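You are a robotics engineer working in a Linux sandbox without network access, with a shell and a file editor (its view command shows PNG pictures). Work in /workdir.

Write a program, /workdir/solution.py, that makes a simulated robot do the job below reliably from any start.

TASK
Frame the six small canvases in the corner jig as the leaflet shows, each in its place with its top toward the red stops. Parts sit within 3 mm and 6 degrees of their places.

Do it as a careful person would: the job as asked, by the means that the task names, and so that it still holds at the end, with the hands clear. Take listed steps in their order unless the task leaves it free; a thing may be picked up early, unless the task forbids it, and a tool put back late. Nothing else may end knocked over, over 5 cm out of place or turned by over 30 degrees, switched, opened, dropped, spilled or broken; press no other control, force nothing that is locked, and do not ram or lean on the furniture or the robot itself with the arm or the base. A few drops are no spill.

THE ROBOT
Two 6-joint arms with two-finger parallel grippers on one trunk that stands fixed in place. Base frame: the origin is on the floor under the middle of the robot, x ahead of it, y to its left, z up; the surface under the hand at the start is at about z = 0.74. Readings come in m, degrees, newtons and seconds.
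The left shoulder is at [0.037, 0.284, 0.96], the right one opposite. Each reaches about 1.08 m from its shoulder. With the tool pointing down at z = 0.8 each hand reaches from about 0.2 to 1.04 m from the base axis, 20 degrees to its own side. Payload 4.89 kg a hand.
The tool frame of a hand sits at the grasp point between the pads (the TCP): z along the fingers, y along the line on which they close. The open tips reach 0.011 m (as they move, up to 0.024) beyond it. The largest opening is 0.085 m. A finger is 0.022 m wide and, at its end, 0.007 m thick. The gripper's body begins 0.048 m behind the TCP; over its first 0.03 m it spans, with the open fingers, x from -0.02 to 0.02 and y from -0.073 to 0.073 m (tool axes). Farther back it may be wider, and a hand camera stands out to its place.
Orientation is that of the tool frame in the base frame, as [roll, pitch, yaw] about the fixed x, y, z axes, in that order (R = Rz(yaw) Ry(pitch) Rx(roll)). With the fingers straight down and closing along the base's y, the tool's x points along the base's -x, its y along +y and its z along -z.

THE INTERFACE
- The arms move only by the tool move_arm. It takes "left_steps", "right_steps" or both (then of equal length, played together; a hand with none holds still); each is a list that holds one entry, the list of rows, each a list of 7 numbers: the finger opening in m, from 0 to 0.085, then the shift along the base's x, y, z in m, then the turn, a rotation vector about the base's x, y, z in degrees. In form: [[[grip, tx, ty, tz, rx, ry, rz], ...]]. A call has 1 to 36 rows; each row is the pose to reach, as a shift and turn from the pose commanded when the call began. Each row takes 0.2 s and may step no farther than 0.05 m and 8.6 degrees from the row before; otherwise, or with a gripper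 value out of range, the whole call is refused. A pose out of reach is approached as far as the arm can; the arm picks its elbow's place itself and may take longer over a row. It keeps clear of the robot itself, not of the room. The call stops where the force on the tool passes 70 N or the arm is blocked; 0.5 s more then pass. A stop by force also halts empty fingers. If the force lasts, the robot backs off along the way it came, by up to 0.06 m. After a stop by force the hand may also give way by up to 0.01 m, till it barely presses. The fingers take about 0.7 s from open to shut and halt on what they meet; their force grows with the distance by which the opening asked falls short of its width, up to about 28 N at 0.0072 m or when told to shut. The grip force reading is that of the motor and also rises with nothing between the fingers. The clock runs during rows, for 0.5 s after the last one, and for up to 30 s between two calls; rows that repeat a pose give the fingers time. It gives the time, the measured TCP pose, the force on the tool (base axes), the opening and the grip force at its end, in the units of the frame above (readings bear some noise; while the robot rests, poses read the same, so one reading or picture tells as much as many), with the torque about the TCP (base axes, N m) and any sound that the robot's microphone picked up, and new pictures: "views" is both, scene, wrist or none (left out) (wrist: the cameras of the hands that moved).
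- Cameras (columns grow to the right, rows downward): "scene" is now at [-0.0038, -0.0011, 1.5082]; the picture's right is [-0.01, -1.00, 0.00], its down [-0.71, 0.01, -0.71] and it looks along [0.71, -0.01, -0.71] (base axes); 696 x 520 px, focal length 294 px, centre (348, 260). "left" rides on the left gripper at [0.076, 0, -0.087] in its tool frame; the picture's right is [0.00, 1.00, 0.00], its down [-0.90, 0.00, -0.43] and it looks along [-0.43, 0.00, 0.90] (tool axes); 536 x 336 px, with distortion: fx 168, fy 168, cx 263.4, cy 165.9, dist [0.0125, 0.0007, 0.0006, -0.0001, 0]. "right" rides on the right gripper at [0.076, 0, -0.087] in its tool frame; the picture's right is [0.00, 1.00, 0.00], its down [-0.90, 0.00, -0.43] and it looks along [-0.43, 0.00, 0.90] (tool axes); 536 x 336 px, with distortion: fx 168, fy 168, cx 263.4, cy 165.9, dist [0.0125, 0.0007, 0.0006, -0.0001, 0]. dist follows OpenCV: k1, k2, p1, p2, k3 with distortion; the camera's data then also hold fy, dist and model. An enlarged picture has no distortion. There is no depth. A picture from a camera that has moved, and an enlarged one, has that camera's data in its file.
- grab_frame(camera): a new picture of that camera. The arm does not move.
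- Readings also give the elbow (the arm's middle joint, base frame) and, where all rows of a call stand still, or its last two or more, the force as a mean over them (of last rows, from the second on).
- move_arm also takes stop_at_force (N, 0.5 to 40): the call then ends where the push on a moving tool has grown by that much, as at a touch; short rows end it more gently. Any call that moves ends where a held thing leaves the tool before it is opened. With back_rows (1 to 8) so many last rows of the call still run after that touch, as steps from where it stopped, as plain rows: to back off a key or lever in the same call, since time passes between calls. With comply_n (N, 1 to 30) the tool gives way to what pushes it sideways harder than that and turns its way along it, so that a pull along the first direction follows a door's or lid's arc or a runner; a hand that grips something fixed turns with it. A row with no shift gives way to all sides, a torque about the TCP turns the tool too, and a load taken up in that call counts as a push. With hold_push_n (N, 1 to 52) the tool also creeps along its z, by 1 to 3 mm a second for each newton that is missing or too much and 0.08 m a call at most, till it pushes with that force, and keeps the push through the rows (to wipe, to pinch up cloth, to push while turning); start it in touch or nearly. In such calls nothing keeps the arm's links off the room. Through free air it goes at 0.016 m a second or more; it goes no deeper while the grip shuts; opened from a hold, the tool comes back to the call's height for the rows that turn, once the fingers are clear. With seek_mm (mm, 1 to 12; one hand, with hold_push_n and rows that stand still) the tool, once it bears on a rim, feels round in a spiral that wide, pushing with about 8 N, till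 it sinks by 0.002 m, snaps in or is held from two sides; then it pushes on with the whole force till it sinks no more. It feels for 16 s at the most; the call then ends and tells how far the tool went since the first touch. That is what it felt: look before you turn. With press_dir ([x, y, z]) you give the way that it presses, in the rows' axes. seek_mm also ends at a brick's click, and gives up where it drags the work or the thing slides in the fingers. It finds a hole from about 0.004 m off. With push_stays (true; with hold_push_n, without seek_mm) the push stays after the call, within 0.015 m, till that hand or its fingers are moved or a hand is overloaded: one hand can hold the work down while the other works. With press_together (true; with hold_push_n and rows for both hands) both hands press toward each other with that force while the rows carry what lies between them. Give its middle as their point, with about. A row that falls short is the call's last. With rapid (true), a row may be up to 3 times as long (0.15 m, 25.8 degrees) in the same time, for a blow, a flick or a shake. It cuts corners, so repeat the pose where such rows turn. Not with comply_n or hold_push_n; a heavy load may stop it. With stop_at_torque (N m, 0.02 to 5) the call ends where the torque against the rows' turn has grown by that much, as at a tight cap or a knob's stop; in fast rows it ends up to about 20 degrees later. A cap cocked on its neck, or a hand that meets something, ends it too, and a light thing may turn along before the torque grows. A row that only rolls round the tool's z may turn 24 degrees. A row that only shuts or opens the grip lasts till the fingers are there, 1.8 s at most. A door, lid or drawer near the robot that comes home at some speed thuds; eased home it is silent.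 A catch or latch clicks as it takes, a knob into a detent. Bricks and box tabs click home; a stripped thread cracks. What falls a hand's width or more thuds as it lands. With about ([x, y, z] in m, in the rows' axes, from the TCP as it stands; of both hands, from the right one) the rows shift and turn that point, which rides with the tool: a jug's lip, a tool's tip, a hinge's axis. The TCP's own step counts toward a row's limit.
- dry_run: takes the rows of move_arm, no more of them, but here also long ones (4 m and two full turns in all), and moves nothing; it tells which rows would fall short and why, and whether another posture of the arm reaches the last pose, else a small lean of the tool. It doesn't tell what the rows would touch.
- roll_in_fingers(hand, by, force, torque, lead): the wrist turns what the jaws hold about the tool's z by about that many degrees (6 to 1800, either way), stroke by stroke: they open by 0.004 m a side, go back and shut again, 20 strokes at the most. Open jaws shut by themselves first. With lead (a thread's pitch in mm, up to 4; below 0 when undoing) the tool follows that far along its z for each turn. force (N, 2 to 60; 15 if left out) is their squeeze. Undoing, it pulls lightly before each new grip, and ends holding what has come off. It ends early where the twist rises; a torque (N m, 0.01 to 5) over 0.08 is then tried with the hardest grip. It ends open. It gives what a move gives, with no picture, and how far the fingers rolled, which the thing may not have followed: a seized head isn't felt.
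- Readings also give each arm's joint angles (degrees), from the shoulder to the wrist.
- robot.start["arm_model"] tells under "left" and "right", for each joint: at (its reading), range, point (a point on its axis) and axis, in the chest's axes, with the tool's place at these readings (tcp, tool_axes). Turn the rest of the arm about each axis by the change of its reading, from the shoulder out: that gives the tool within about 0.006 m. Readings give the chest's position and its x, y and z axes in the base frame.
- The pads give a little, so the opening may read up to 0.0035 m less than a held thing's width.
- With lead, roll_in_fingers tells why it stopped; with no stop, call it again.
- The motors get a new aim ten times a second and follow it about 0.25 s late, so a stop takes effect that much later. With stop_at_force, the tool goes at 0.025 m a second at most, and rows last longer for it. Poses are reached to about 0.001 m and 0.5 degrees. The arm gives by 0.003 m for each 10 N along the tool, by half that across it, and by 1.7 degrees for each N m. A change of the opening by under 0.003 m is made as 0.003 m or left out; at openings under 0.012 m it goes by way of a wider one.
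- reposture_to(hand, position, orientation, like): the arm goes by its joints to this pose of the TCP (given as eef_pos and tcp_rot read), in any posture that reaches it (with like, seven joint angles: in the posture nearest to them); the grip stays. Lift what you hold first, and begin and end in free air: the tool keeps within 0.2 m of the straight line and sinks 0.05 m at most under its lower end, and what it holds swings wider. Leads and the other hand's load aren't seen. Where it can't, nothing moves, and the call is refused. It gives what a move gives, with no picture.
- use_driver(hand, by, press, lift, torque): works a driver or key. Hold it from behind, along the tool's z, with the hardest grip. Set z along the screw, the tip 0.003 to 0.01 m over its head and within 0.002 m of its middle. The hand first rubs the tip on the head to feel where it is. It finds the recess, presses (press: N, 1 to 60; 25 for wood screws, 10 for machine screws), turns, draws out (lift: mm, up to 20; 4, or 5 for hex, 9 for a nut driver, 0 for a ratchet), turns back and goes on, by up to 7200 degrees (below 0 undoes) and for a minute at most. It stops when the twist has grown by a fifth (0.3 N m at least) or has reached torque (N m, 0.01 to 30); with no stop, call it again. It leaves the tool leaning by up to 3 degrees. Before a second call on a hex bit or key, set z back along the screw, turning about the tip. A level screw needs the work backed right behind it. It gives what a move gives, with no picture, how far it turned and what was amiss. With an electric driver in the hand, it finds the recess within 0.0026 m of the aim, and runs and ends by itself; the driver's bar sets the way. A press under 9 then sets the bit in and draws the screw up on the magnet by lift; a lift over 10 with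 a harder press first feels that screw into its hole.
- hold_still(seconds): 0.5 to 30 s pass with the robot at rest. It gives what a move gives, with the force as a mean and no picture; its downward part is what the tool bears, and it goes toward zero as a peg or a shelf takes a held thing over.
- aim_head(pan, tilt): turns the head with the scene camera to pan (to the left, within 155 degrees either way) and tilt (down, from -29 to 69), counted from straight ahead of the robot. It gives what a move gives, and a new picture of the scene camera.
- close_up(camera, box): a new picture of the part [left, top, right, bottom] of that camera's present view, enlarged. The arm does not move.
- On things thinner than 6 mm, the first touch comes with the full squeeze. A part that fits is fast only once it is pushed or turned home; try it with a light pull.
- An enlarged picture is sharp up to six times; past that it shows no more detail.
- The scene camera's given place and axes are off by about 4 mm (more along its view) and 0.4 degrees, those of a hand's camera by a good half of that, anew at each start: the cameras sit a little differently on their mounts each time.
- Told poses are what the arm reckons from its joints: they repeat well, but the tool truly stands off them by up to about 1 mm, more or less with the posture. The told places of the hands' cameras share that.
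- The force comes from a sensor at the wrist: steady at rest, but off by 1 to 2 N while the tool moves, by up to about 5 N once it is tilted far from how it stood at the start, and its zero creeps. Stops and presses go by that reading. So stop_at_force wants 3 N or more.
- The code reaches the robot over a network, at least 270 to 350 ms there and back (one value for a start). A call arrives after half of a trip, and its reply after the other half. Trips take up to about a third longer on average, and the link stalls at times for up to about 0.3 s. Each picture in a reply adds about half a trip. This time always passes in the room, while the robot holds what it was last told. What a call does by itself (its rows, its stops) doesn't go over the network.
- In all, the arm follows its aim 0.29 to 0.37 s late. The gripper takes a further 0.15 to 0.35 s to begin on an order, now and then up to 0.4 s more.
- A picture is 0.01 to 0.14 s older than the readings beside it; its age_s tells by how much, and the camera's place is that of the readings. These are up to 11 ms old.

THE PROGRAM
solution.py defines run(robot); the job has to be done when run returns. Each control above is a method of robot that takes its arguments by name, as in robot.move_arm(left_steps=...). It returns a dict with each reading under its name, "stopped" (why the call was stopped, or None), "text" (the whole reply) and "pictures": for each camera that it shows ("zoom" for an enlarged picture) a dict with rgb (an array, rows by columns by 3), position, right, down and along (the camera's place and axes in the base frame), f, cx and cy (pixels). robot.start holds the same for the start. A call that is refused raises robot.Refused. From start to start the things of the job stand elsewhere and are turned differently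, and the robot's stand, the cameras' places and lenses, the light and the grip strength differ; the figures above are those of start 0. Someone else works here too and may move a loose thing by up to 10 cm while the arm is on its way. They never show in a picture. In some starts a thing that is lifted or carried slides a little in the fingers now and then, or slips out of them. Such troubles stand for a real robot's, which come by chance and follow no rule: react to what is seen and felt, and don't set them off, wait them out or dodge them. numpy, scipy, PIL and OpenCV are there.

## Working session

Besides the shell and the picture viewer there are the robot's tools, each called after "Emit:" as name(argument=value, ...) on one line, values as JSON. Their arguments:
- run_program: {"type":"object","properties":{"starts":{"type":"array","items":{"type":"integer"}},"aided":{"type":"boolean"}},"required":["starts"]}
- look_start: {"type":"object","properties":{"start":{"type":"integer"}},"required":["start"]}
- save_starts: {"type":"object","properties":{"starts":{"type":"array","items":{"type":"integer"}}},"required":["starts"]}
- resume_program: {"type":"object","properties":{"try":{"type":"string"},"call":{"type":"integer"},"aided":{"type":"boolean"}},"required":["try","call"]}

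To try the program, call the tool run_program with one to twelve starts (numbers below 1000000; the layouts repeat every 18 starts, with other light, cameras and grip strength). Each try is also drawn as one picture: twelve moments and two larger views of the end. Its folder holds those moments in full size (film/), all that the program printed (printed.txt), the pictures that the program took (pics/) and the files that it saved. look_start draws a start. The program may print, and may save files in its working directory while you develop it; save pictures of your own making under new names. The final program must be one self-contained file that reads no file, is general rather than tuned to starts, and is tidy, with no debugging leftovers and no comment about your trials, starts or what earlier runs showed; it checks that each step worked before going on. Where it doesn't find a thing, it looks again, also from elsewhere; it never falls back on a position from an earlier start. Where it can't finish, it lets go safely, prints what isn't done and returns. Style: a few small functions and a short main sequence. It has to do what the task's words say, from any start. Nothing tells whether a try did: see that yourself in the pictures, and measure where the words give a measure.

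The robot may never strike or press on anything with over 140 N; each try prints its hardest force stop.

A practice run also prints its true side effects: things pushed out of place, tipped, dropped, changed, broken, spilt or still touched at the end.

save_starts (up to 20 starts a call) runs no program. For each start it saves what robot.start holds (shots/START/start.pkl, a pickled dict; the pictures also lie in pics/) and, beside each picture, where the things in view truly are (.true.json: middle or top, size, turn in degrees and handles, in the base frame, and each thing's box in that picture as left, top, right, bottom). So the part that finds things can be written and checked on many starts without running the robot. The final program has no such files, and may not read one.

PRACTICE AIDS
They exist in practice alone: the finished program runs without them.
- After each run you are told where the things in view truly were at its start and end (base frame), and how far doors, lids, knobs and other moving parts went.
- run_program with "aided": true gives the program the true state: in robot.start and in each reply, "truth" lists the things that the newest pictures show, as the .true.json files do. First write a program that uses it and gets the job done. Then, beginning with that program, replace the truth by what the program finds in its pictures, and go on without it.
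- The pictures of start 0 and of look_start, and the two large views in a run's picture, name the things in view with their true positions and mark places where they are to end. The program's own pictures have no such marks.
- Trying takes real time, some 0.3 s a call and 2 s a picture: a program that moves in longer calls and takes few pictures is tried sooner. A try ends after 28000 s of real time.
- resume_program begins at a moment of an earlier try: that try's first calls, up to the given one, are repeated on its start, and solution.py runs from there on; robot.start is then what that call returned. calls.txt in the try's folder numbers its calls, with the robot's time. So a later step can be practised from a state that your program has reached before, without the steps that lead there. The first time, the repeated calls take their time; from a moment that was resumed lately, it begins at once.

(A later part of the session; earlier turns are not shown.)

View /workdir/dev/m0.png

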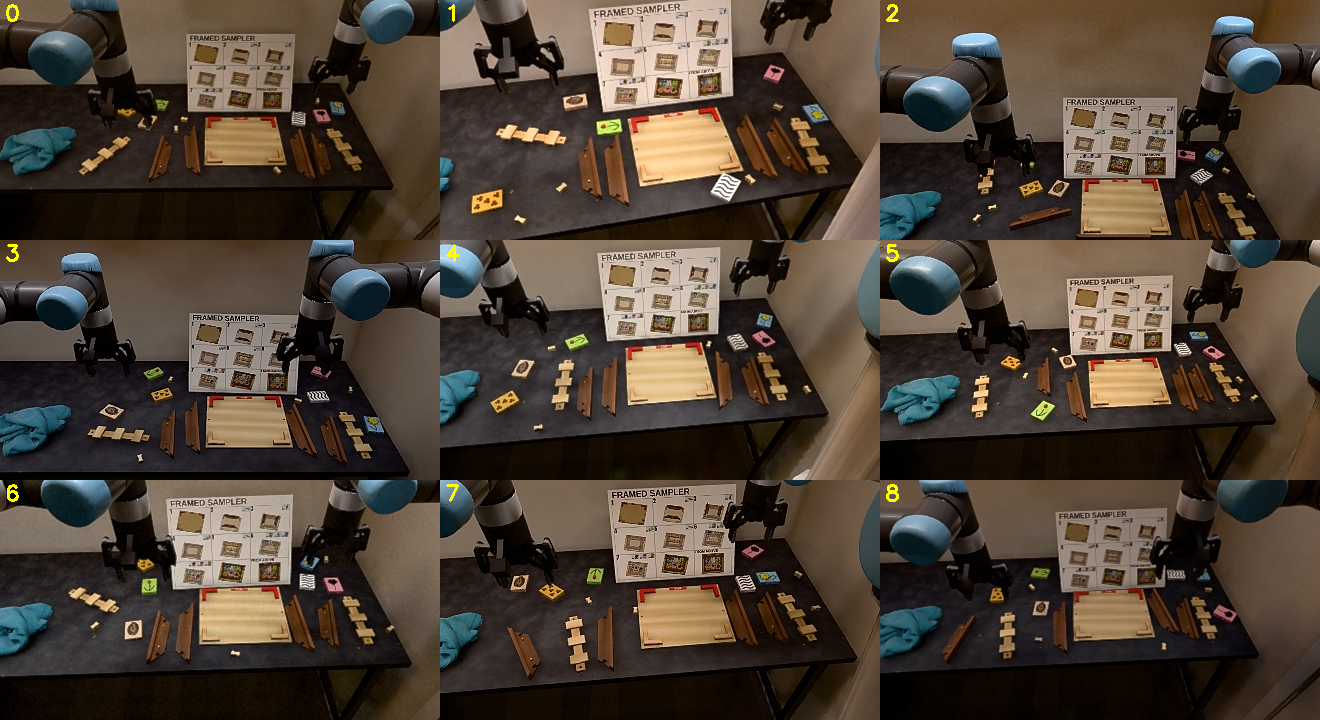

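View /workdir/dev/m1.png

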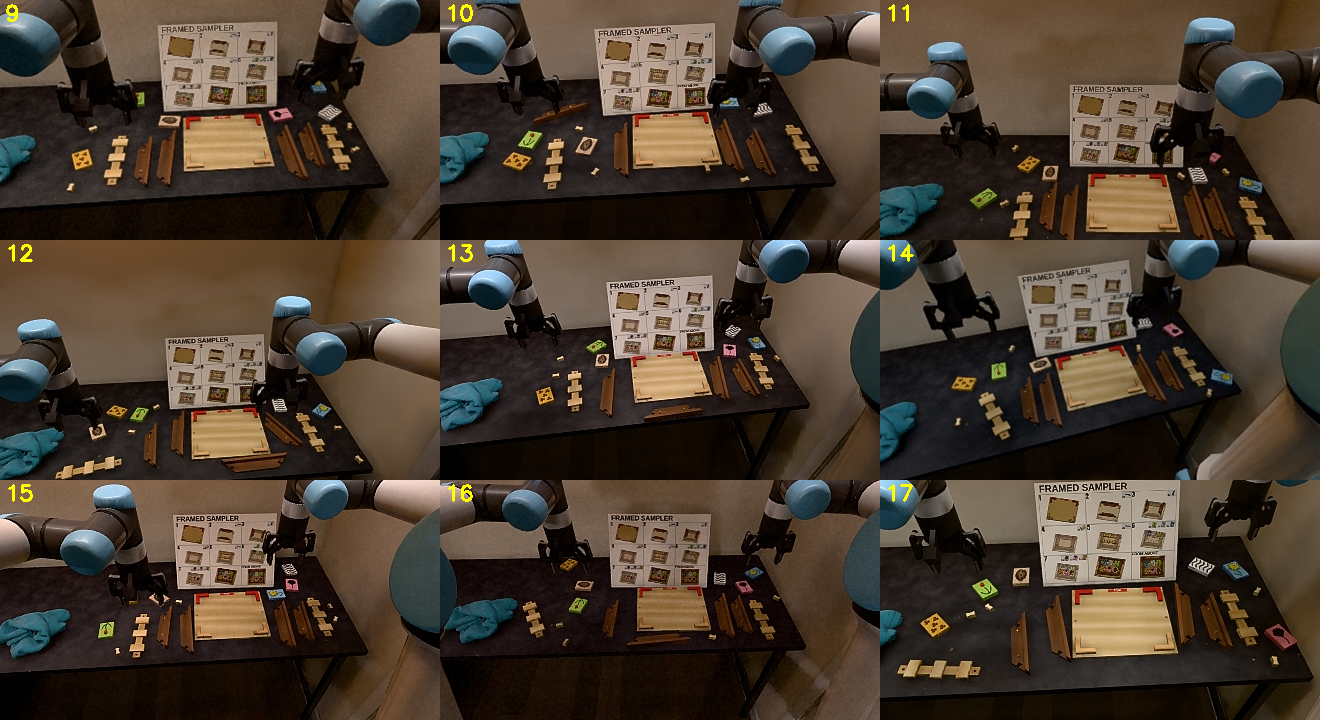

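```bash
cd /workdir; cat > dev/tr.py <<'EOF'
import pickle, numpy as np, cv2, json
for s in range(3,18):
    T={}
    for c in ['scene','left','right']:
        for t in json.load(open(f'shots/{s}/pics/000_{c}.true.json'))['things']:
            T[(t['name'],tuple(t.get('centre',[0])))]=t
    print('---',s,len(T))
    out=[]
    for t in T.values():
        if 'size' in t: out.append('%s(%.2f,%.2f,%d)'%(t['name'].split()[0][:5],t['centre'][0],t['centre'][1],t['yaw']))
        else: print(t)
    print(' '.join(out))
EOF
python3 dev/tr.py
cat > solution.py <<'EOF'
import numpy as np, pickle, cv2
from PIL import Image
def run(robot):
    r=robot.move_arm(left_steps=[[[0.085,-0.01*i,0.03*i,0.01*i,0,0,0] for i in range(1,7)]],right_steps=[[[0.085,-0.01*i,-0.03*i,0.01*i,0,0,0] for i in range(1,7)]])
    r=robot.grab_frame(camera='scene')
    im=r['pictures']['scene']['rgb']
    hsv=cv2.cvtColor(im,cv2.COLOR_RGB2HSV)
    m=((hsv[...,0]<5)|(hsv[...,0]>175))&(hsv[...,1]>170)&(hsv[...,2]>70)
    ys,xs=np.nonzero(m); cx,cy=np.median(xs),np.median(ys)
    cx=(np.percentile(xs,10)+np.percentile(xs,90))/2
    r=robot.close_up(camera='scene', box=[int(cx-65),int(cy-95),int(cx+65),int(cy+3)])
EOF
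```

```text
--- 3 16
{'name': 'teal t-shirt', 'centre': [0.722, 0.624, 0.766], 'corners': [[0.756, 0.734, 0.748], [0.611, 0.659, 0.745], [0.66, 0.545, 0.771], [0.821, 0.533, 0.747]], 'top_z': 0.813, 'own_corners': [[0.74, 0.616, 0.741], [0.706, 0.675, 0.741], [0.684, 0.711, 0.745], [0.788, 0.551, 0.741]], 'lies_open': 0.24, 'neck': [0.722, 0.739, 0.741], 'box': [524, 164, 548, 199]}
long(0.73,0.08,5) short(0.70,0.16,4) long(0.72,-0.28,6) short(0.67,-0.38,-3) bow(0.86,-0.31,-116) bow(0.99,0.19,-13) bow(0.60,0.23,22) mount(0.69,0.33,83) mount(0.70,-0.46,2) dande(0.74,-0.54,-98) zebra(0.89,-0.39,3) ladyb(1.04,0.26,-145) leopa(0.90,0.21,27) ginkg(1.04,-0.44,146) knot(0.80,0.38,154)
--- 4 16
long(0.57,0.09,-2) short(0.55,0.17,0) long(0.56,-0.28,170) short(0.54,-0.38,-2) bow(0.49,-0.54,5) bow(0.73,-0.27,-25) bow(0.76,0.30,104) bow(0.44,0.30,-82) mount(0.60,0.24,-2) mount(0.56,-0.45,0) dande(0.84,-0.52,-118) zebra(0.73,-0.38,100) ladyb(0.79,0.21,24) leopa(0.54,0.41,-144) ginkg(0.73,-0.48,114) knot(0.67,0.39,-104)
--- 5 16
long(0.70,0.04,8) short(0.80,0.16,6) long(0.71,-0.35,-2) short(0.73,-0.42,0) bow(0.65,-0.59,-59) bow(0.74,-0.58,-160) bow(0.97,0.12,45) bow(0.81,0.23,-13) mount(0.73,0.38,9) mount(0.74,-0.52,3) dande(1.03,-0.51,179) zebra(0.94,-0.41,-84) ladyb(0.64,0.15,-123) leopa(0.90,0.29,-32) ginkg(0.91,-0.54,-60) knot(0.89,0.07,-70)
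--- 6 16
long(0.64,0.08,-2) short(0.62,0.15,175) long(0.67,-0.28,2) short(0.66,-0.37,-10) bow(0.63,-0.56,121) bow(0.99,-0.46,165) bow(0.55,-0.07,-108) bow(0.68,0.36,144) mount(0.80,0.40,61) mount(0.68,-0.47,1) dande(0.98,-0.39,55) zebra(0.86,-0.35,-102) ladyb(0.86,0.21,-85) leopa(0.99,0.25,-52) ginkg(0.84,-0.44,-90) knot(0.66,0.24,-83)
--- 7 16
long(0.59,0.09,1) short(0.57,0.32,-153) long(0.63,-0.33,1) short(0.62,-0.42,-1) bow(0.65,-0.58,-86) bow(0.81,-0.59,34) bow(0.69,-0.01,-6) bow(0.75,0.14,27) mount(0.59,0.17,10) mount(0.62,-0.51,8) dande(0.81,-0.48,-1) zebra(0.78,-0.39,-89) ladyb(0.88,0.13,83) leopa(0.81,0.27,138) ginkg(0.96,-0.47,-145) knot(0.86,0.39,-89)
--- 8 15
long(0.66,0.08,3) short(0.63,0.43,-13) long(0.71,-0.29,10) short(0.67,-0.37,-3) bow(0.55,-0.27,-13) bow(0.88,0.20,-144) bow(0.60,0.15,79) mount(0.64,0.26,8) mount(0.68,-0.44,-1) dande(0.92,-0.51,-92) zebra(0.92,-0.40,174) ladyb(0.97,0.17,-12) leopa(0.84,0.33,91) ginkg(0.69,-0.53,136) knot(0.75,0.16,-94)
--- 9 16
long(0.70,0.09,-4) short(0.69,0.16,-1) long(0.69,-0.30,2) short(0.72,-0.38,-2) bow(0.69,-0.52,112) bow(0.80,-0.55,157) bow(0.85,0.34,-66) bow(0.60,0.36,174) mount(0.71,0.24,-2) mount(0.71,-0.46,-2) dande(1.05,-0.51,-89) zebra(0.88,-0.50,-144) ladyb(1.01,0.21,-86) leopa(0.71,0.35,-68) ginkg(0.88,-0.32,12) knot(0.87,0.08,-8)
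--- 10 16
long(0.67,0.07,1) short(0.88,0.30,-65) long(0.67,-0.28,2) short(0.63,-0.37,2) bow(0.58,-0.20,-176) bow(0.53,-0.30,107) bow(0.78,0.22,-112) bow(0.58,0.15,147) mount(0.64,0.28,4) mount(0.65,-0.52,1) dande(0.89,-0.33,-3) zebra(0.84,-0.44,-169) ladyb(0.74,0.38,-107) leopa(0.65,0.40,-24) ginkg(1.00,-0.36,-41) knot(0.70,0.19,-107)
--- 11 16
long(0.66,0.09,-1) short(0.68,0.16,1) long(0.66,-0.31,1) short(0.67,-0.37,0) bow(0.86,-0.47,-162) bow(0.83,-0.30,38) bow(0.99,0.33,-19) bow(0.70,0.30,-49) mount(0.65,0.24,4) mount(0.63,-0.48,-1) dande(0.79,-0.53,-25) zebra(0.84,-0.36,-87) ladyb(0.72,0.38,50) leopa(0.89,0.26,60) ginkg(0.95,-0.43,-44) knot(0.84,0.17,-89)
--- 12 16
long(0.77,0.09,-1) short(0.72,0.18,4) long(0.60,-0.18,93) short(0.75,-0.30,28) bow(0.74,-0.54,-96) bow(0.59,-0.54,-162) bow(0.79,0.26,75) bow(0.93,0.18,130) mount(0.63,0.38,-79) mount(0.74,-0.42,3) dande(0.85,-0.52,-140) zebra(0.90,-0.34,-93) ladyb(0.89,0.25,74) leopa(0.92,0.35,-26) ginkg(0.99,-0.41,-90) knot(0.80,0.40,-65)
--- 13 16
long(0.70,0.08,-4) short(0.58,-0.14,-88) long(0.72,-0.34,-7) short(0.70,-0.43,2) bow(0.80,-0.61,-170) bow(1.09,-0.47,-162) bow(0.92,0.27,115) bow(0.82,0.28,-85) mount(0.74,0.20,5) mount(0.74,-0.52,-5) dande(0.91,-0.57,-85) zebra(1.01,-0.49,42) ladyb(0.98,0.12,40) leopa(0.72,0.30,108) ginkg(0.87,-0.43,-106) knot(0.89,0.10,-95)
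--- 14 16
long(0.55,-0.01,1) short(0.56,0.06,1) long(0.55,-0.37,0) short(0.56,-0.46,-4) bow(0.71,-0.40,-16) bow(0.42,-0.56,139) bow(0.85,0.09,-28) bow(0.55,0.28,172) mount(0.55,0.17,17) mount(0.56,-0.55,0) dande(0.47,-0.64,142) zebra(0.85,-0.48,176) ladyb(0.74,0.15,89) leopa(0.71,0.27,-21) ginkg(0.77,-0.59,106) knot(0.72,-0.01,-168)
--- 15 16
long(0.65,0.07,3) short(0.66,0.15,-2) long(0.65,-0.30,-3) short(0.66,-0.38,-4) bow(0.73,-0.52,-176) bow(0.66,-0.51,-35) bow(0.80,0.10,75) bow(0.56,0.30,17) mount(0.64,0.24,-1) mount(0.68,-0.46,2) dande(0.81,-0.31,2) zebra(0.98,-0.41,98) ladyb(0.66,0.36,96) leopa(0.84,0.30,100) ginkg(0.87,-0.40,-101) knot(0.82,0.18,-42)
--- 16 16
long(0.60,-0.04,-85) short(0.70,0.14,-4) long(0.71,-0.30,-3) short(0.71,-0.37,0) bow(0.60,-0.24,73) bow(0.81,-0.55,48) bow(0.68,0.33,-66) bow(0.60,0.29,157) mount(0.72,0.44,-153) mount(0.69,-0.45,2) dande(0.98,-0.51,30) zebra(0.95,-0.34,-102) ladyb(0.79,0.27,73) leopa(1.07,0.36,60) ginkg(0.88,-0.43,-79) knot(0.91,0.27,-7)
--- 17 16
long(0.59,0.08,9) short(0.54,0.18,8) long(0.62,-0.29,173) short(0.59,-0.37,0) bow(0.45,-0.49,170) bow(0.70,-0.54,-42) bow(0.68,0.28,48) bow(0.65,0.33,-71) mount(0.47,0.38,86) mount(0.61,-0.45,5) dande(0.80,-0.50,-70) zebra(0.83,-0.39,-42) ladyb(0.76,0.30,-54) leopa(0.62,0.42,133) ginkg(0.53,-0.54,-66) knot(0.81,0.20,92)
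```

Emit:
run_program(starts=[1,2,3,22,41,1006], aided=true)

```text
start 1: the program ran to its end; ended at 3 s after 3 calls; force stops 0; side effects: none; picture: runs/003_start1/film.png
truly, at the start (base frame, m): long frame bar middle [0.555, -0.007, 0.752], turned 0.0 degrees; short frame bar middle [0.571, 0.062, 0.752], turned 4.0 degrees; long frame bar middle [0.565, -0.398, 0.752], turned 0.0 degrees; short frame bar middle [0.549, -0.481, 0.752], turned 2.0 degrees; bow tie key middle [0.459, -0.352, 0.747], turned -156.0 degrees; bow tie key middle [0.707, -0.536, 0.747], turned 43.0 degrees; bow tie key middle [0.447, 0.231, 0.747], turned -123.0 degrees; bow tie key middle [0.522, 0.134, 0.747], turned -49.0 degrees; mounting batten middle [0.722, 0.22, 0.748], turned 70.0 degrees; mounting batten middle [0.548, -0.56, 0.748], turned -4.0 degrees; dandelion canvas middle [0.657, -0.636, 0.751], turned 92.0 degrees; zebra canvas middle [0.448, -0.282, 0.748], turned 47.0 degrees; ladybird canvas middle [0.714, -0.006, 0.751], turned 0.0 degrees; leopard canvas middle [0.514, 0.315, 0.748], turned -174.0 degrees; ginkgo canvas middle [0.866, -0.591, 0.748], turned -131.0 degrees; knot canvas middle [0.845, 0.089, 0.75], turned 4.0 degrees
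truly, at the end (base frame, m): long frame bar middle [0.555, -0.007, 0.752], turned 0.0 degrees; short frame bar middle [0.571, 0.062, 0.752], turned 4.0 degrees; long frame bar middle [0.565, -0.398, 0.752], turned 0.0 degrees; short frame bar middle [0.549, -0.481, 0.752], turned 2.0 degrees; bow tie key middle [0.459, -0.352, 0.747], turned -156.0 degrees; bow tie key middle [0.707, -0.536, 0.747], turned 43.0 degrees; bow tie key middle [0.447, 0.231, 0.747], turned -123.0 degrees; bow tie key middle [0.522, 0.134, 0.747], turned -49.0 degrees; mounting batten middle [0.722, 0.22, 0.748], turned 70.0 degrees; mounting batten middle [0.548, -0.56, 0.748], turned -4.0 degrees; dandelion canvas middle [0.657, -0.636, 0.751], turned 92.0 degrees; zebra canvas middle [0.448, -0.282, 0.748], turned 47.0 degrees; ladybird canvas middle [0.714, -0.006, 0.751], turned 0.0 degrees; leopard canvas middle [0.514, 0.315, 0.748], turned -174.0 degrees; ginkgo canvas middle [0.866, -0.591, 0.748], turned -131.0 degrees; knot canvas middle [0.845, 0.089, 0.75], turned 4.0 degrees

start 2: the program ran to its end; ended at 4 s after 3 calls; force stops 0; side effects: none; picture: runs/003_start2/film.png
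truly, at the start (base frame, m): long frame bar middle [0.562, -0.066, 0.752], turned 89.0 degrees; short frame bar middle [0.67, 0.168, 0.752], turned -72.0 degrees; long frame bar middle [0.657, -0.303, 0.752], turned -4.0 degrees; short frame bar middle [0.665, -0.371, 0.752], turned 0.0 degrees; bow tie key middle [0.886, -0.52, 0.747], turned -138.0 degrees; bow tie key middle [0.748, -0.559, 0.747], turned 51.0 degrees; bow tie key middle [0.662, 0.372, 0.747], turned -26.0 degrees; bow tie key middle [0.706, 0.333, 0.747], turned 108.0 degrees; mounting batten middle [0.876, 0.399, 0.748], turned 11.0 degrees; mounting batten middle [0.664, -0.472, 0.748], turned 6.0 degrees; dandelion canvas middle [0.983, -0.507, 0.751], turned -133.0 degrees; zebra canvas middle [0.853, -0.415, 0.748], turned -144.0 degrees; ladybird canvas middle [0.953, 0.256, 0.751], turned -88.0 degrees; leopard canvas middle [0.795, 0.219, 0.748], turned 29.0 degrees; ginkgo canvas middle [0.982, -0.389, 0.748], turned -14.0 degrees; knot canvas middle [0.793, 0.119, 0.75], turned -112.0 degrees
truly, at the end (base frame, m): long frame bar middle [0.562, -0.066, 0.752], turned 89.0 degrees; short frame bar middle [0.67, 0.168, 0.752], turned -72.0 degrees; long frame bar middle [0.657, -0.303, 0.752], turned -4.0 degrees; short frame bar middle [0.665, -0.371, 0.752], turned 0.0 degrees; bow tie key middle [0.886, -0.52, 0.747], turned -138.0 degrees; bow tie key middle [0.748, -0.559, 0.747], turned 51.0 degrees; bow tie key middle [0.662, 0.372, 0.747], turned -26.0 degrees; bow tie key middle [0.706, 0.333, 0.747], turned 108.0 degrees; mounting batten middle [0.876, 0.399, 0.748], turned 11.0 degrees; mounting batten middle [0.664, -0.472, 0.748], turned 6.0 degrees; dandelion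 canvas middle [0.983, -0.507, 0.751], turned -133.0 degrees; zebra canvas middle [0.853, -0.415, 0.748], turned -144.0 degrees; ladybird canvas middle [0.953, 0.256, 0.751], turned -88.0 degrees; leopard canvas middle [0.795, 0.219, 0.748], turned 29.0 degrees; ginkgo canvas middle [0.982, -0.389, 0.748], turned -14.0 degrees; knot canvas middle [0.793, 0.119, 0.75], turned -112.0 degrees

start 3: the program ran to its end; ended at 3 s after 3 calls; force stops 0; side effects: none; picture: runs/003_start3/film.png
truly, at the start (base frame, m): long frame bar middle [0.73, 0.084, 0.752], turned 5.0 degrees; short frame bar middle [0.699, 0.162, 0.752], turned 4.0 degrees; long frame bar middle [0.716, -0.275, 0.752], turned 6.0 degrees; short frame bar middle [0.674, -0.375, 0.752], turned -3.0 degrees; bow tie key middle [0.863, -0.306, 0.747], turned -116.0 degrees; bow tie key middle [0.995, 0.187, 0.747], turned -13.0 degrees; bow tie key middle [0.597, 0.234, 0.747], turned 22.0 degrees; mounting batten middle [0.695, 0.325, 0.748], turned 83.0 degrees; mounting batten middle [0.701, -0.461, 0.748], turned 2.0 degrees; dandelion canvas middle [0.739, -0.54, 0.751], turned -98.0 degrees; zebra canvas middle [0.888, -0.388, 0.748], turned 3.0 degrees; ladybird canvas middle [1.038, 0.264, 0.751], turned -145.0 degrees; leopard canvas middle [0.898, 0.21, 0.748], turned 27.0 degrees; ginkgo canvas middle [1.045, -0.442, 0.748], turned 146.0 degrees; knot canvas middle [0.804, 0.377, 0.75], turned 154.0 degrees; teal t-shirt middle [0.722, 0.624, 0.766], its own corners (two of the hem, then the upper outer ends) [[0.74, 0.616, 0.741], [0.706, 0.675, 0.741], [0.684, 0.711, 0.745], [0.788, 0.551, 0.741]], the middle of its top edge [0.722, 0.739, 0.741], 24%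 lying open
truly, at the end (base frame, m): long frame bar middle [0.73, 0.084, 0.752], turned 5.0 degrees; short frame bar middle [0.699, 0.162, 0.752], turned 4.0 degrees; long frame bar middle [0.716, -0.275, 0.752], turned 6.0 degrees; short frame bar middle [0.674, -0.375, 0.752], turned -3.0 degrees; bow tie key middle [0.863, -0.306, 0.747], turned -116.0 degrees; bow tie key middle [0.929, -0.526, 0.747], turned -17.0 degrees; bow tie key middle [0.995, 0.187, 0.747], turned -13.0 degrees; bow tie key middle [0.597, 0.234, 0.747], turned 22.0 degrees; mounting batten middle [0.695, 0.325, 0.748], turned 83.0 degrees; mounting batten middle [0.701, -0.461, 0.748], turned 2.0 degrees; dandelion canvas middle [0.739, -0.54, 0.751], turned -98.0 degrees; zebra canvas middle [0.888, -0.388, 0.748], turned 3.0 degrees; ladybird canvas middle [1.038, 0.264, 0.751], turned -145.0 degrees; leopard canvas middle [0.898, 0.21, 0.748], turned 27.0 degrees; ginkgo canvas middle [1.045, -0.442, 0.748], turned 146.0 degrees; knot canvas middle [0.804, 0.377, 0.75], turned 154.0 degrees

start 22: the program ran to its end; ended at 3 s after 3 calls; force stops 0; side effects: none; picture: runs/003_start22/film.png
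truly, at the start (base frame, m): long frame bar middle [0.572, 0.092, 0.752], turned -2.0 degrees; short frame bar middle [0.55, 0.17, 0.752], turned 0.0 degrees; long frame bar middle [0.559, -0.285, 0.752], turned 170.0 degrees; short frame bar middle [0.541, -0.377, 0.752], turned -2.0 degrees; bow tie key middle [0.492, -0.543, 0.747], turned 5.0 degrees; bow tie key middle [0.726, -0.27, 0.747], turned -25.0 degrees; bow tie key middle [0.763, 0.3, 0.747], turned 104.0 degrees; bow tie key middle [0.436, 0.298, 0.747], turned -82.0 degrees; mounting batten middle [0.599, 0.241, 0.748], turned -2.0 degrees; mounting batten middle [0.565, -0.45, 0.748], turned 0.0 degrees; dandelion canvas middle [0.836, -0.518, 0.751], turned -118.0 degrees; zebra canvas middle [0.727, -0.378, 0.748], turned 100.0 degrees; ladybird canvas middle [0.788, 0.213, 0.751], turned 24.0 degrees; leopard canvas middle [0.54, 0.415, 0.748], turned -144.0 degrees; ginkgo canvas middle [0.733, -0.479, 0.748], turned 114.0 degrees; knot canvas middle [0.674, 0.385, 0.75], turned -104.0 degrees
truly, at the end (base frame, m): long frame bar middle [0.572, 0.092, 0.752], turned -2.0 degrees; short frame bar middle [0.55, 0.17, 0.752], turned 0.0 degrees; long frame bar middle [0.559, -0.285, 0.752], turned 170.0 degrees; short frame bar middle [0.541, -0.377, 0.752], turned -2.0 degrees; bow tie key middle [0.492, -0.543, 0.747], turned 5.0 degrees; bow tie key middle [0.726, -0.27, 0.747], turned -25.0 degrees; bow tie key middle [0.763, 0.3, 0.747], turned 104.0 degrees; bow tie key middle [0.436, 0.298, 0.747], turned -82.0 degrees; mounting batten middle [0.599, 0.241, 0.748], turned -2.0 degrees; mounting batten middle [0.565, -0.45, 0.748], turned 0.0 degrees; dandelion canvas middle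 [0.836, -0.518, 0.751], turned -118.0 degrees; zebra canvas middle [0.727, -0.378, 0.748], turned 100.0 degrees; ladybird canvas middle [0.788, 0.213, 0.751], turned 24.0 degrees; leopard canvas middle [0.54, 0.415, 0.748], turned -144.0 degrees; ginkgo canvas middle [0.733, -0.479, 0.748], turned 114.0 degrees; knot canvas middle [0.674, 0.385, 0.75], turned -104.0 degrees

start 41: the program ran to its end; ended at 3 s after 3 calls; force stops 0; side effects: none; picture: runs/003_start41/film.png
truly, at the start (base frame, m): long frame bar middle [0.697, 0.039, 0.752], turned 8.0 degrees; short frame bar middle [0.804, 0.159, 0.752], turned 6.0 degrees; long frame bar middle [0.711, -0.353, 0.752], turned -2.0 degrees; short frame bar middle [0.73, -0.417, 0.752], turned 0.0 degrees; bow tie key middle [0.649, -0.592, 0.747], turned -59.0 degrees; bow tie key middle [0.742, -0.578, 0.747], turned -160.0 degrees; bow tie key middle [0.966, 0.124, 0.747], turned 45.0 degrees; bow tie key middle [0.815, 0.228, 0.747], turned -13.0 degrees; mounting batten middle [0.728, 0.376, 0.748], turned 9.0 degrees; mounting batten middle [0.741, -0.517, 0.748], turned 3.0 degrees; dandelion canvas middle [1.028, -0.512, 0.751], turned 179.0 degrees; zebra canvas middle [0.938, -0.415, 0.748], turned -84.0 degrees; ladybird canvas middle [0.638, 0.148, 0.751], turned -123.0 degrees; leopard canvas middle [0.898, 0.293, 0.748], turned -32.0 degrees; ginkgo canvas middle [0.905, -0.537, 0.748], turned -60.0 degrees; knot canvas middle [0.888, 0.068, 0.75], turned -70.0 degrees
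truly, at the end (base frame, m): long frame bar middle [0.697, 0.039, 0.752], turned 8.0 degrees; short frame bar middle [0.804, 0.159, 0.752], turned 6.0 degrees; long frame bar middle [0.711, -0.353, 0.752], turned -2.0 degrees; short frame bar middle [0.73, -0.417, 0.752], turned 0.0 degrees; bow tie key middle [0.649, -0.592, 0.747], turned -59.0 degrees; bow tie key middle [0.742, -0.578, 0.747], turned -160.0 degrees; bow tie key middle [0.966, 0.124, 0.747], turned 45.0 degrees; bow tie key middle [0.815, 0.228, 0.747], turned -13.0 degrees; mounting batten middle [0.728, 0.376, 0.748], turned 9.0 degrees; mounting batten middle [0.741, -0.517, 0.748], turned 3.0 degrees; dandelion canvas middle [1.028, -0.512, 0.751], turned 179.0 degrees; zebra canvas middle [0.938, -0.415, 0.748], turned -84.0 degrees; ladybird canvas middle [0.638, 0.148, 0.751], turned -123.0 degrees; leopard canvas middle [0.898, 0.293, 0.748], turned -32.0 degrees; ginkgo canvas middle [0.905, -0.537, 0.748], turned -60.0 degrees; knot canvas middle [0.888, 0.068, 0.75], turned -70.0 degrees

start 1006: the program ran to its end; ended at 3 s after 3 calls; force stops 0; side effects: none; picture: runs/003_start1006/film.png
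truly, at the start (base frame, m): long frame bar middle [0.597, -0.043, 0.752], turned -85.0 degrees; short frame bar middle [0.705, 0.139, 0.752], turned -4.0 degrees; long frame bar middle [0.715, -0.305, 0.752], turned -3.0 degrees; short frame bar middle [0.715, -0.371, 0.752], turned 0.0 degrees; bow tie key middle [0.603, -0.243, 0.747], turned 73.0 degrees; bow tie key middle [0.806, -0.554, 0.747], turned 48.0 degrees; bow tie key middle [0.682, 0.329, 0.747], turned -66.0 degrees; bow tie key middle [0.597, 0.289, 0.747], turned 157.0 degrees; mounting batten middle [0.722, 0.436, 0.748], turned -153.0 degrees; mounting batten middle [0.693, -0.452, 0.748], turned 2.0 degrees; dandelion canvas middle [0.982, -0.511, 0.751], turned 30.0 degrees; zebra canvas middle [0.946, -0.339, 0.748], turned -102.0 degrees; ladybird canvas middle [0.788, 0.274, 0.751], turned 73.0 degrees; leopard canvas middle [1.073, 0.365, 0.748], turned 60.0 degrees; ginkgo canvas middle [0.881, -0.434, 0.748], turned -79.0 degrees; knot canvas middle [0.913, 0.269, 0.75], turned -7.0 degrees
truly, at the end (base frame, m): long frame bar middle [0.597, -0.043, 0.752], turned -85.0 degrees; short frame bar middle [0.705, 0.139, 0.752], turned -4.0 degrees; long frame bar middle [0.715, -0.305, 0.752], turned -3.0 degrees; short frame bar middle [0.715, -0.371, 0.752], turned 0.0 degrees; bow tie key middle [0.603, -0.243, 0.747], turned 73.0 degrees; bow tie key middle [0.806, -0.554, 0.747], turned 48.0 degrees; bow tie key middle [0.682, 0.329, 0.747], turned -66.0 degrees; bow tie key middle [0.597, 0.289, 0.747], turned 157.0 degrees; mounting batten middle [0.722, 0.436, 0.748], turned -153.0 degrees; mounting batten middle [0.693, -0.452, 0.748], turned 2.0 degrees; dandelion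 canvas middle [0.982, -0.511, 0.751], turned 30.0 degrees; zebra canvas middle [0.946, -0.339, 0.748], turned -102.0 degrees; ladybird canvas middle [0.788, 0.274, 0.751], turned 73.0 degrees; leopard canvas middle [1.073, 0.365, 0.748], turned 60.0 degrees; ginkgo canvas middle [0.881, -0.434, 0.748], turned -79.0 degrees; knot canvas middle [0.913, 0.269, 0.75], turned -7.0 degrees
```

```bash
cd /workdir; cat > dev/grid.py <<'EOF'
import sys, cv2, numpy as np
# usage: grid.py out cols scale files...
out, cols, sc = sys.argv[1], int(sys.argv[2]), float(sys.argv[3])
ims=[cv2.imread(f) for f in sys.argv[4:]]
ims=[cv2.resize(i,None,fx=sc,fy=sc,interpolation=cv2.INTER_AREA if sc<1 else cv2.INTER_CUBIC) for i in ims]
h=max(i.shape[0] for i in ims); w=max(i.shape[1] for i in ims)
rows=(len(ims)+cols-1)//cols
G=np.zeros((rows*h,cols*w,3),np.uint8)
for k,i in enumerate(ims):
    G[k//cols*h:k//cols*h+i.shape[0],k%cols*w:k%cols*w+i.shape[1]]=i
    cv2.putText(G,sys.argv[4+k].split('/')[-1][:-4],(k%cols*w+3,k//cols*h+12),0,0.4,(0,255,255),1)
cv2.imwrite(out,G)
EOF
python3 dev/grid.py dev/g.png 3 0.75 runs/003_*/pics/*zoom.png
```

```text
(no output)
```

View /workdir/dev/g.png

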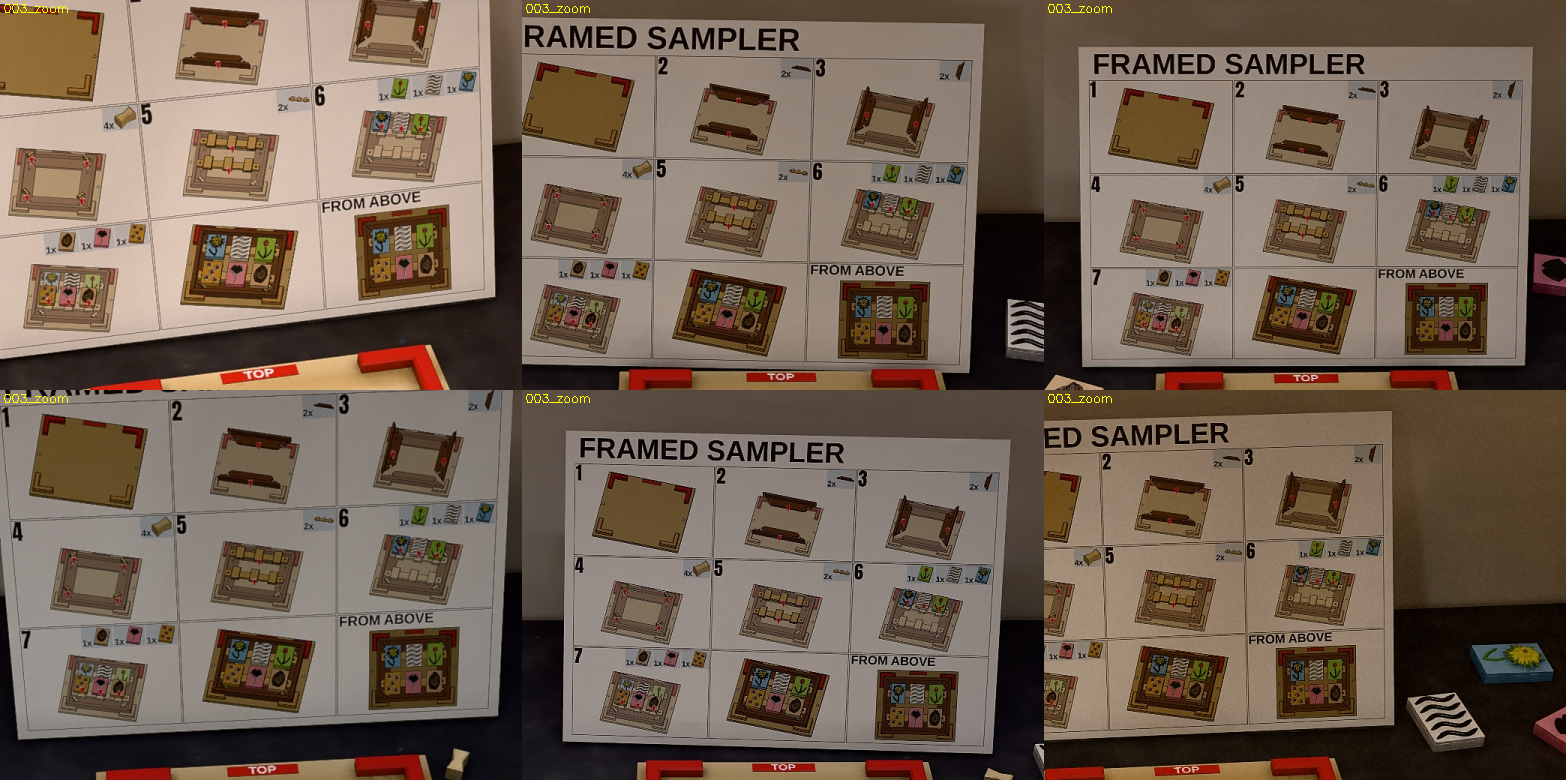

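```bash
cd /workdir; cat runs/002_start0/pics/001_zoom.json; echo; cat > dev/base0.py <<'EOF'
import numpy as np, pickle, cv2
from scipy.spatial.transform import Rotation as Rot
def down(yaw, tilt=0):
    return Rot.from_euler('z',yaw,degrees=True)*Rot.from_euler('y',tilt,degrees=True)*Rot.from_euler('y',180,degrees=True)
class Arm:
    def __init__(s,robot,side):
        s.r=robot; s.side=side; s.upd(robot.start); s.g=0.085
    def upd(s,r):
        s.p=np.array(r[s.side+'_eef_pos']); s.R=Rot.from_euler('xyz',r[s.side+'_tcp_rot'],degrees=True); s.last=r
    def go(s,p,R=None,g=None,step=0.04,hold=1,**kw):
        R=s.R if R is None else R
        if g is not None: s.g=g
        d=np.array(p)-s.p; rv=(R*s.R.inv()).as_rotvec(degrees=True)
        n=int(max(1,np.ceil(np.linalg.norm(d)/step),np.ceil(np.linalg.norm(rv)/8)))
        rows=[[s.g,*(d*i/n),*(rv*i/n)] for i in range(1,n+1)]
        rows+= [rows[-1]]*hold
        r=s.r.move_arm(**{s.side+'_steps':[[list(map(float,x)) for x in rows]]},**kw); s.upd(r)
        print(s.side,'go',np.round(p,4),'err',np.round((s.p-p)*1000,1),np.round((s.R*R.inv()).as_rotvec(degrees=True),2),r['stopped'],r[s.side+'_force'],r[s.side+'_gripper_width'],r[s.side+'_joint angles'],'t',r['t'])
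        return r
    def cam(s):
        R=s.R.as_matrix(); return s.p+R@[0.076,0,-0.087], R@np.array([[0,1,0],[-.902,0,-.431],[-.431,0,.902]]).T
    def zoom(s,P,rad):
        c,Rc=s.cam(); q=Rc.T@(np.array(P)-c); u=263.4+168*q[0]/q[2]; v=165.9+168*q[1]/q[2]; w=168*rad/q[2]
        return s.r.close_up(camera=s.side,box=[int(max(0,u-w*1.33)),int(max(0,v-w)),int(min(536,u+w*1.33)),int(min(336,v+w))])
    def camat(s,P,dist,yaw,off=0):
        """camera looks at P from dist, off degrees from the vertical"""
        R=down(yaw,25.5-off); M=R.as_matrix()
        c=np.array(P)-M@np.array([-.431,0,.902])*dist
        return s.go(c-M@[0.076,0,-0.087],R)
EOF
cat dev/base0.py > solution.py; cat >> solution.py <<'EOF'
def run(robot):
    L=Arm(robot,'left'); R=Arm(robot,'right')
    L.go([0.5,0.35,1.05])
    R.go([0.7,-0.11,1.0],down(0),views='wrist')
    R.zoom([0.77,-0.11,0.745],0.15)
    R.go([0.84,-0.11,0.95],down(0),views='wrist')
    R.zoom([0.77,-0.11,0.745],0.14)
    for P in ([0.86,0.0,.75],[0.86,-0.22,.75],[0.67,0.0,.75],[0.67,-0.22,.75]): R.zoom(P,0.04)
    R.go([0.7,-0.11,1.0],down(0))
    R.go([0.80,-0.2,0.93],down(0,-25),views='wrist')
    for P in ([0.97,-0.24,.79],[0.97,-0.11,.79],[0.97,0.01,.79],[0.99,-0.24,.87],[0.99,-0.11,.87],[0.99,0.01,.87]): R.zoom(P,0.06)
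    R.go([0.7,-0.3,1.0],down(0))
    R.go([0.76,-0.335,0.87],down(0),views='wrist')
    R.zoom([0.685,-0.335,0.75],0.125)
    R.zoom([0.60,-0.335,0.75],0.05)
    R.zoom([0.77,-0.335,0.75],0.05)
    R.go([0.79,-0.462,0.87],down(0))
    R.zoom([0.717,-0.462,0.75],0.11)
    R.zoom([0.64,-0.475,0.75],0.04)
    R.go([0.69,-0.209,0.80],down(0))
    R.zoom([0.615,-0.209,0.75],0.02)
    R.go([0.69,-0.209,0.90],down(0))
    for P in ([0.881,-0.336],[0.895,-0.432],[0.946,-0.51]):
        R.go([P[0]+0.06,P[1],0.84],down(0))
        R.zoom([*P,0.755],0.05)
    for P in ([0.976,0.234],[0.939,0.361],[0.867,0.262]):
        L.go([P[0]+0.06,P[1],0.84],down(0))
        L.zoom([*P,0.755],0.05)
EOF
```

```text
{"position": [-0.0038, -0.0011, 1.5082], "right": [-0.0133, -0.9999, 0.0], "down": [-0.7067, 0.0094, -0.7075], "along": [0.7074, -0.0094, -0.7067], "f": 1696.3, "cx": 220.9, "cy": 664.4, "age_s": 0.037}
```

Emit:
run_program(starts=[0], aided=true)

```text
start 0: the program ran to its end; ended at 45 s after 40 calls; force stops 0; side effects: none; picture: runs/004_start0/film.png
truly, at the start (base frame, m): long frame bar middle [0.71, 0.083, 0.752], turned 7.0 degrees; short frame bar middle [0.673, 0.181, 0.752], turned 174.0 degrees; long frame bar middle [0.689, -0.301, 0.752], turned 0.0 degrees; short frame bar middle [0.681, -0.373, 0.752], turned 176.0 degrees; bow tie key middle [0.615, -0.209, 0.747], turned 29.0 degrees; bow tie key middle [0.993, -0.44, 0.747], turned -18.0 degrees; bow tie key middle [0.823, 0.147, 0.747], turned -176.0 degrees; bow tie key middle [0.88, 0.119, 0.747], turned -103.0 degrees; mounting batten middle [0.696, 0.382, 0.748], turned 143.0 degrees; mounting batten middle [0.717, -0.462, 0.748], turned 11.0 degrees; dandelion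 canvas middle [0.946, -0.51, 0.751], turned -99.0 degrees; zebra canvas middle [0.881, -0.336, 0.748], turned -103.0 degrees; ladybird canvas middle [0.976, 0.234, 0.751], turned -10.0 degrees; leopard canvas middle [0.939, 0.361, 0.748], turned 149.0 degrees; ginkgo canvas middle [0.895, -0.432, 0.748], turned -87.0 degrees; knot canvas middle [0.867, 0.262, 0.75], turned 72.0 degrees
truly, at the end (base frame, m): long frame bar middle [0.71, 0.083, 0.752], turned 7.0 degrees; short frame bar middle [0.673, 0.181, 0.752], turned 174.0 degrees; long frame bar middle [0.689, -0.301, 0.752], turned 0.0 degrees; short frame bar middle [0.681, -0.373, 0.752], turned 176.0 degrees; bow tie key middle [0.615, -0.209, 0.747], turned 29.0 degrees; bow tie key middle [0.993, -0.44, 0.747], turned -18.0 degrees; bow tie key middle [0.823, 0.147, 0.747], turned -176.0 degrees; bow tie key middle [0.88, 0.119, 0.747], turned -103.0 degrees; mounting batten middle [0.696, 0.382, 0.748], turned 143.0 degrees; mounting batten middle [0.717, -0.462, 0.748], turned 11.0 degrees; dandelion canvas middle [0.946, -0.51, 0.751], turned -99.0 degrees; zebra canvas middle [0.881, -0.336, 0.748], turned -103.0 degrees; ladybird canvas middle [0.976, 0.234, 0.751], turned -10.0 degrees; leopard canvas middle [0.939, 0.361, 0.748], turned 149.0 degrees; ginkgo canvas middle [0.895, -0.432, 0.748], turned -87.0 degrees; knot canvas middle [0.867, 0.262, 0.75], turned 72.0 degrees
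0.  -0. ] None [-0.4, -0.7, -0.5] 0.0852 [-8.5, -7.7, 0.0, 110.8, 103.1, 89.9, -8.5] t 1.9
right go [ 0.7  -0.11  1.  ] err [-0.3 -0.1  0. ] [-0.1  0.  -0. ] None [0.0, -0.6, 0.2] 0.0852 [15.0, 30.5, 0.0, 72.0, 102.4, 90.1, 15.0] t 4.2
right go [ 0.84 -0.11  0.95] err [0. 0. 0.] [ 0.  0. -0.] None [0.1, 0.2, 0.4] 0.0852 [12.5, 52.6, 0.0, 41.2, 93.8, 90.0, 12.4] t 6.8
right go [ 0.7  -0.11  1.  ] err [-0.4 -0.1 -0.2] [ 0.  -0.1 -0. ] None [0.8, 0.2, 0.6] 0.0852 [15.0, 30.4, 0.0, 72.1, 102.6, 90.0, 15.0] t 11.4
right go [ 0.8  -0.2   0.93] err [-0.1  0.1  0.4] [0.09 0.2  0.14] None [-0.2, 0.2, 2.0] 0.0852 [7.5, 33.8, 0.0, 87.7, 146.1, 93.0, 6.8] t 13.4
right go [ 0.7 -0.3  1. ] err [0.6 0.2 0. ] [ 0.  -0.2  0.1] None [0.2, 0.3, 1.0] 0.0852 [-1.2, 22.3, 0.0, 84.2, 106.7, 90.0, -1.3] t 18.3
right go [ 0.76  -0.335  0.87 ] err [ 0.2  0.1 -0.4] [ 0.  -0.1  0.1] None [-1.0, 0.3, 1.0] 0.0852 [-4.0, 36.1, 0.0, 83.3, 119.4, 90.0, -4.2] t 20.3
right go [ 0.79  -0.462  0.87 ] err [-5.4 25.8  1.2] [-0.  -0.2 -0.1] stopped in row 5 (right hand): the arm was blocked (forearm on something outside); the commanded pose is now the measured one [0.1, 1.1, 0.6] 0.0852 [-12.0, 38.3, 0.0, 79.1, 117.6, 89.9, -11.9] t 23.7
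right go [ 0.69  -0.209  0.8  ] err [-0.9 -0.9 -1. ] [ 0.1 -0.1 -0.2] None [0.8, -0.3, 0.1] 0.0852 [6.8, 36.8, 0.0, 94.6, 131.6, 90.0, 7.0] t 27.2
right go [ 0.69  -0.209  0.9  ] err [ 0.1 -0.1 -0.2] [0.1 0.4 0.3] None [-0.6, 0.5, 0.0] 0.0852 [6.8, 29.4, 0.0, 89.3, 118.2, 89.8, 6.5] t 29.5
right go [ 0.941 -0.336  0.84 ] err [0.2 0.4 0.2] [ 0.1 -0.  -0.2] None [-0.8, 0.5, 1.4] 0.0852 [-3.3, 65.4, 0.0, 32.6, 98.1, 89.9, -3.1] t 32.3
right go [ 0.955 -0.432  0.84 ] err [-0.3  0.8 -0.8] [-0.3  0.1  0. ] None [-0.5, 0.3, 1.1] 0.0852 [-9.3, 68.2, 0.0, 27.2, 95.4, 90.3, -9.3] t 34.5
right go [ 1.006 -0.51   0.84 ] err [-47.5  78.1   1. ] [-0.5 -0.2  0.3] stopped in row 2 (right hand): the arm was blocked (forearm on something outside); the commanded pose is now the measured one [0.0, 0.8, 0.7] 0.0852 [-9.2, 69.0, 0.0, 25.5, 94.7, 90.4, -9.5] t 36.2
left go [1.036 0.234 0.84 ] err [-79.   16.6  30.3] [-0.  -0.1 -0. ] None [-0.2, 0.2, 0.2] 0.0852 [2.3, 78.0, 0.0, 2.6, 80.7, 90.0, 2.3] t 40.3
left go [0.999 0.361 0.84 ] err [-34.  -82.1  22.5] [-0.1 -0.6 -0. ] None [-0.3, 0.2, -0.3] 0.0852 [0.5, 78.4, 0.0, 3.0, 82.0, 89.9, 0.4] t 42.1
left go [0.927 0.262 0.84 ] err [0.1 0.1 0.1] [-0.1  0.   0. ] None [0.5, 0.3, 0.5] 0.0852 [1.6, 64.6, 0.0, 34.3, 98.9, 90.0, 1.6] t 44.2
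```

View /workdir/runs/004_start0/film.png

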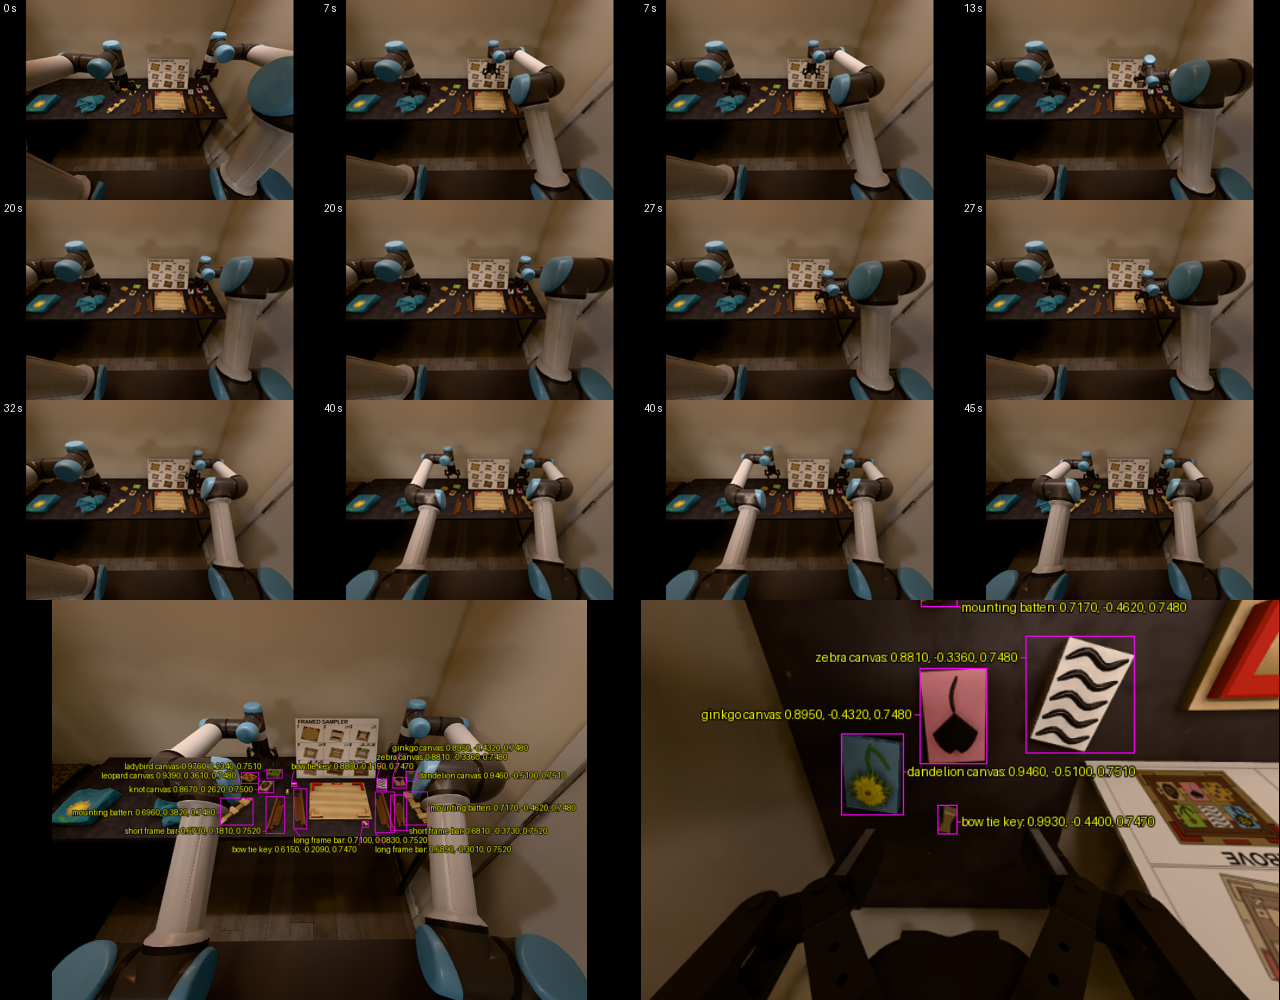

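```bash
cd /workdir; ls runs/004_start0/pics runs/004_start0/film | tr '\n' ' '; cat runs/004_start0/calls.txt | cut -c1-150 | head -20
```

```text
runs/004_start0/film: 00_0s.png 01_7s.png 02_7s.png 03_13s.png 04_20s.png 05_20s.png 06_27s.png 07_27s.png 08_32s.png 09_40s.png 10_40s.png 11_45s.png  runs/004_start0/pics: 000_left.json 000_left.png 000_right.json 000_right.png 000_scene.json 000_scene.png 002_right.json 002_right.png 003_zoom.json 003_zoom.png 004_right.json 004_right.png 006_zoom.json 006_zoom.png 007_zoom.json 007_zoom.png 008_zoom.json 008_zoom.png 009_zoom.json 009_zoom.png 010_zoom.json 010_zoom.png 012_right.json 012_right.png 014_zoom.json 014_zoom.png 015_zoom.json 015_zoom.png 016_zoom.json 016_zoom.png 017_zoom.json 017_zoom.png 018_zoom.json 018_zoom.png 019_zoom.json 019_zoom.png 021_right.json 021_right.png 023_zoom.json 023_zoom.png 024_zoom.json 024_zoom.png 025_zoom.json 025_zoom.png 027_zoom.json 027_zoom.png 028_zoom.json 028_zoom.png 031_zoom.json 031_zoom.png 035_zoom.json 035_zoom.png 037_zoom.json 037_zoom.png 039_zoom.json 039_zoom.png 042_zoom.json 042_zoom.png 044_zoom.json 044_zoom.png 046_zoom.json 046_zoom.png 1 1.9 s move_arm
2 4.2 s move_arm
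3 4.7 s close_up
4 6.8 s move_arm
5 7.3 s close_up
6 7.7 s close_up
7 8.2 s close_up
8 8.6 s close_up
9 9.1 s close_up
10 11.4 s move_arm
11 13.4 s move_arm
12 13.8 s close_up
13 14.3 s close_up
14 14.8 s close_up
15 15.2 s close_up
16 15.7 s close_up
17 16.2 s close_up
18 18.3 s move_arm
19 20.3 s move_arm
20 20.8 s close_up
```

```bash
cd /workdir; P=runs/004_start0/pics; python3 dev/grid.py dev/g.png 2 1 $P/006_zoom.png $P/007_zoom.png $P/023_zoom.png $P/024_zoom.png  $P/027_zoom.png $P/031_zoom.png; python3 dev/grid.py dev/g2.png 2 1 $P/014_zoom.png $P/015_zoom.png $P/016_zoom.png $P/017_zoom.png  $P/018_zoom.png $P/019_zoom.png; python3 -c "
import cv2;print(cv2.imread('$P/006_zoom.png').shape)"
```

```text
(332, 536, 3)
```

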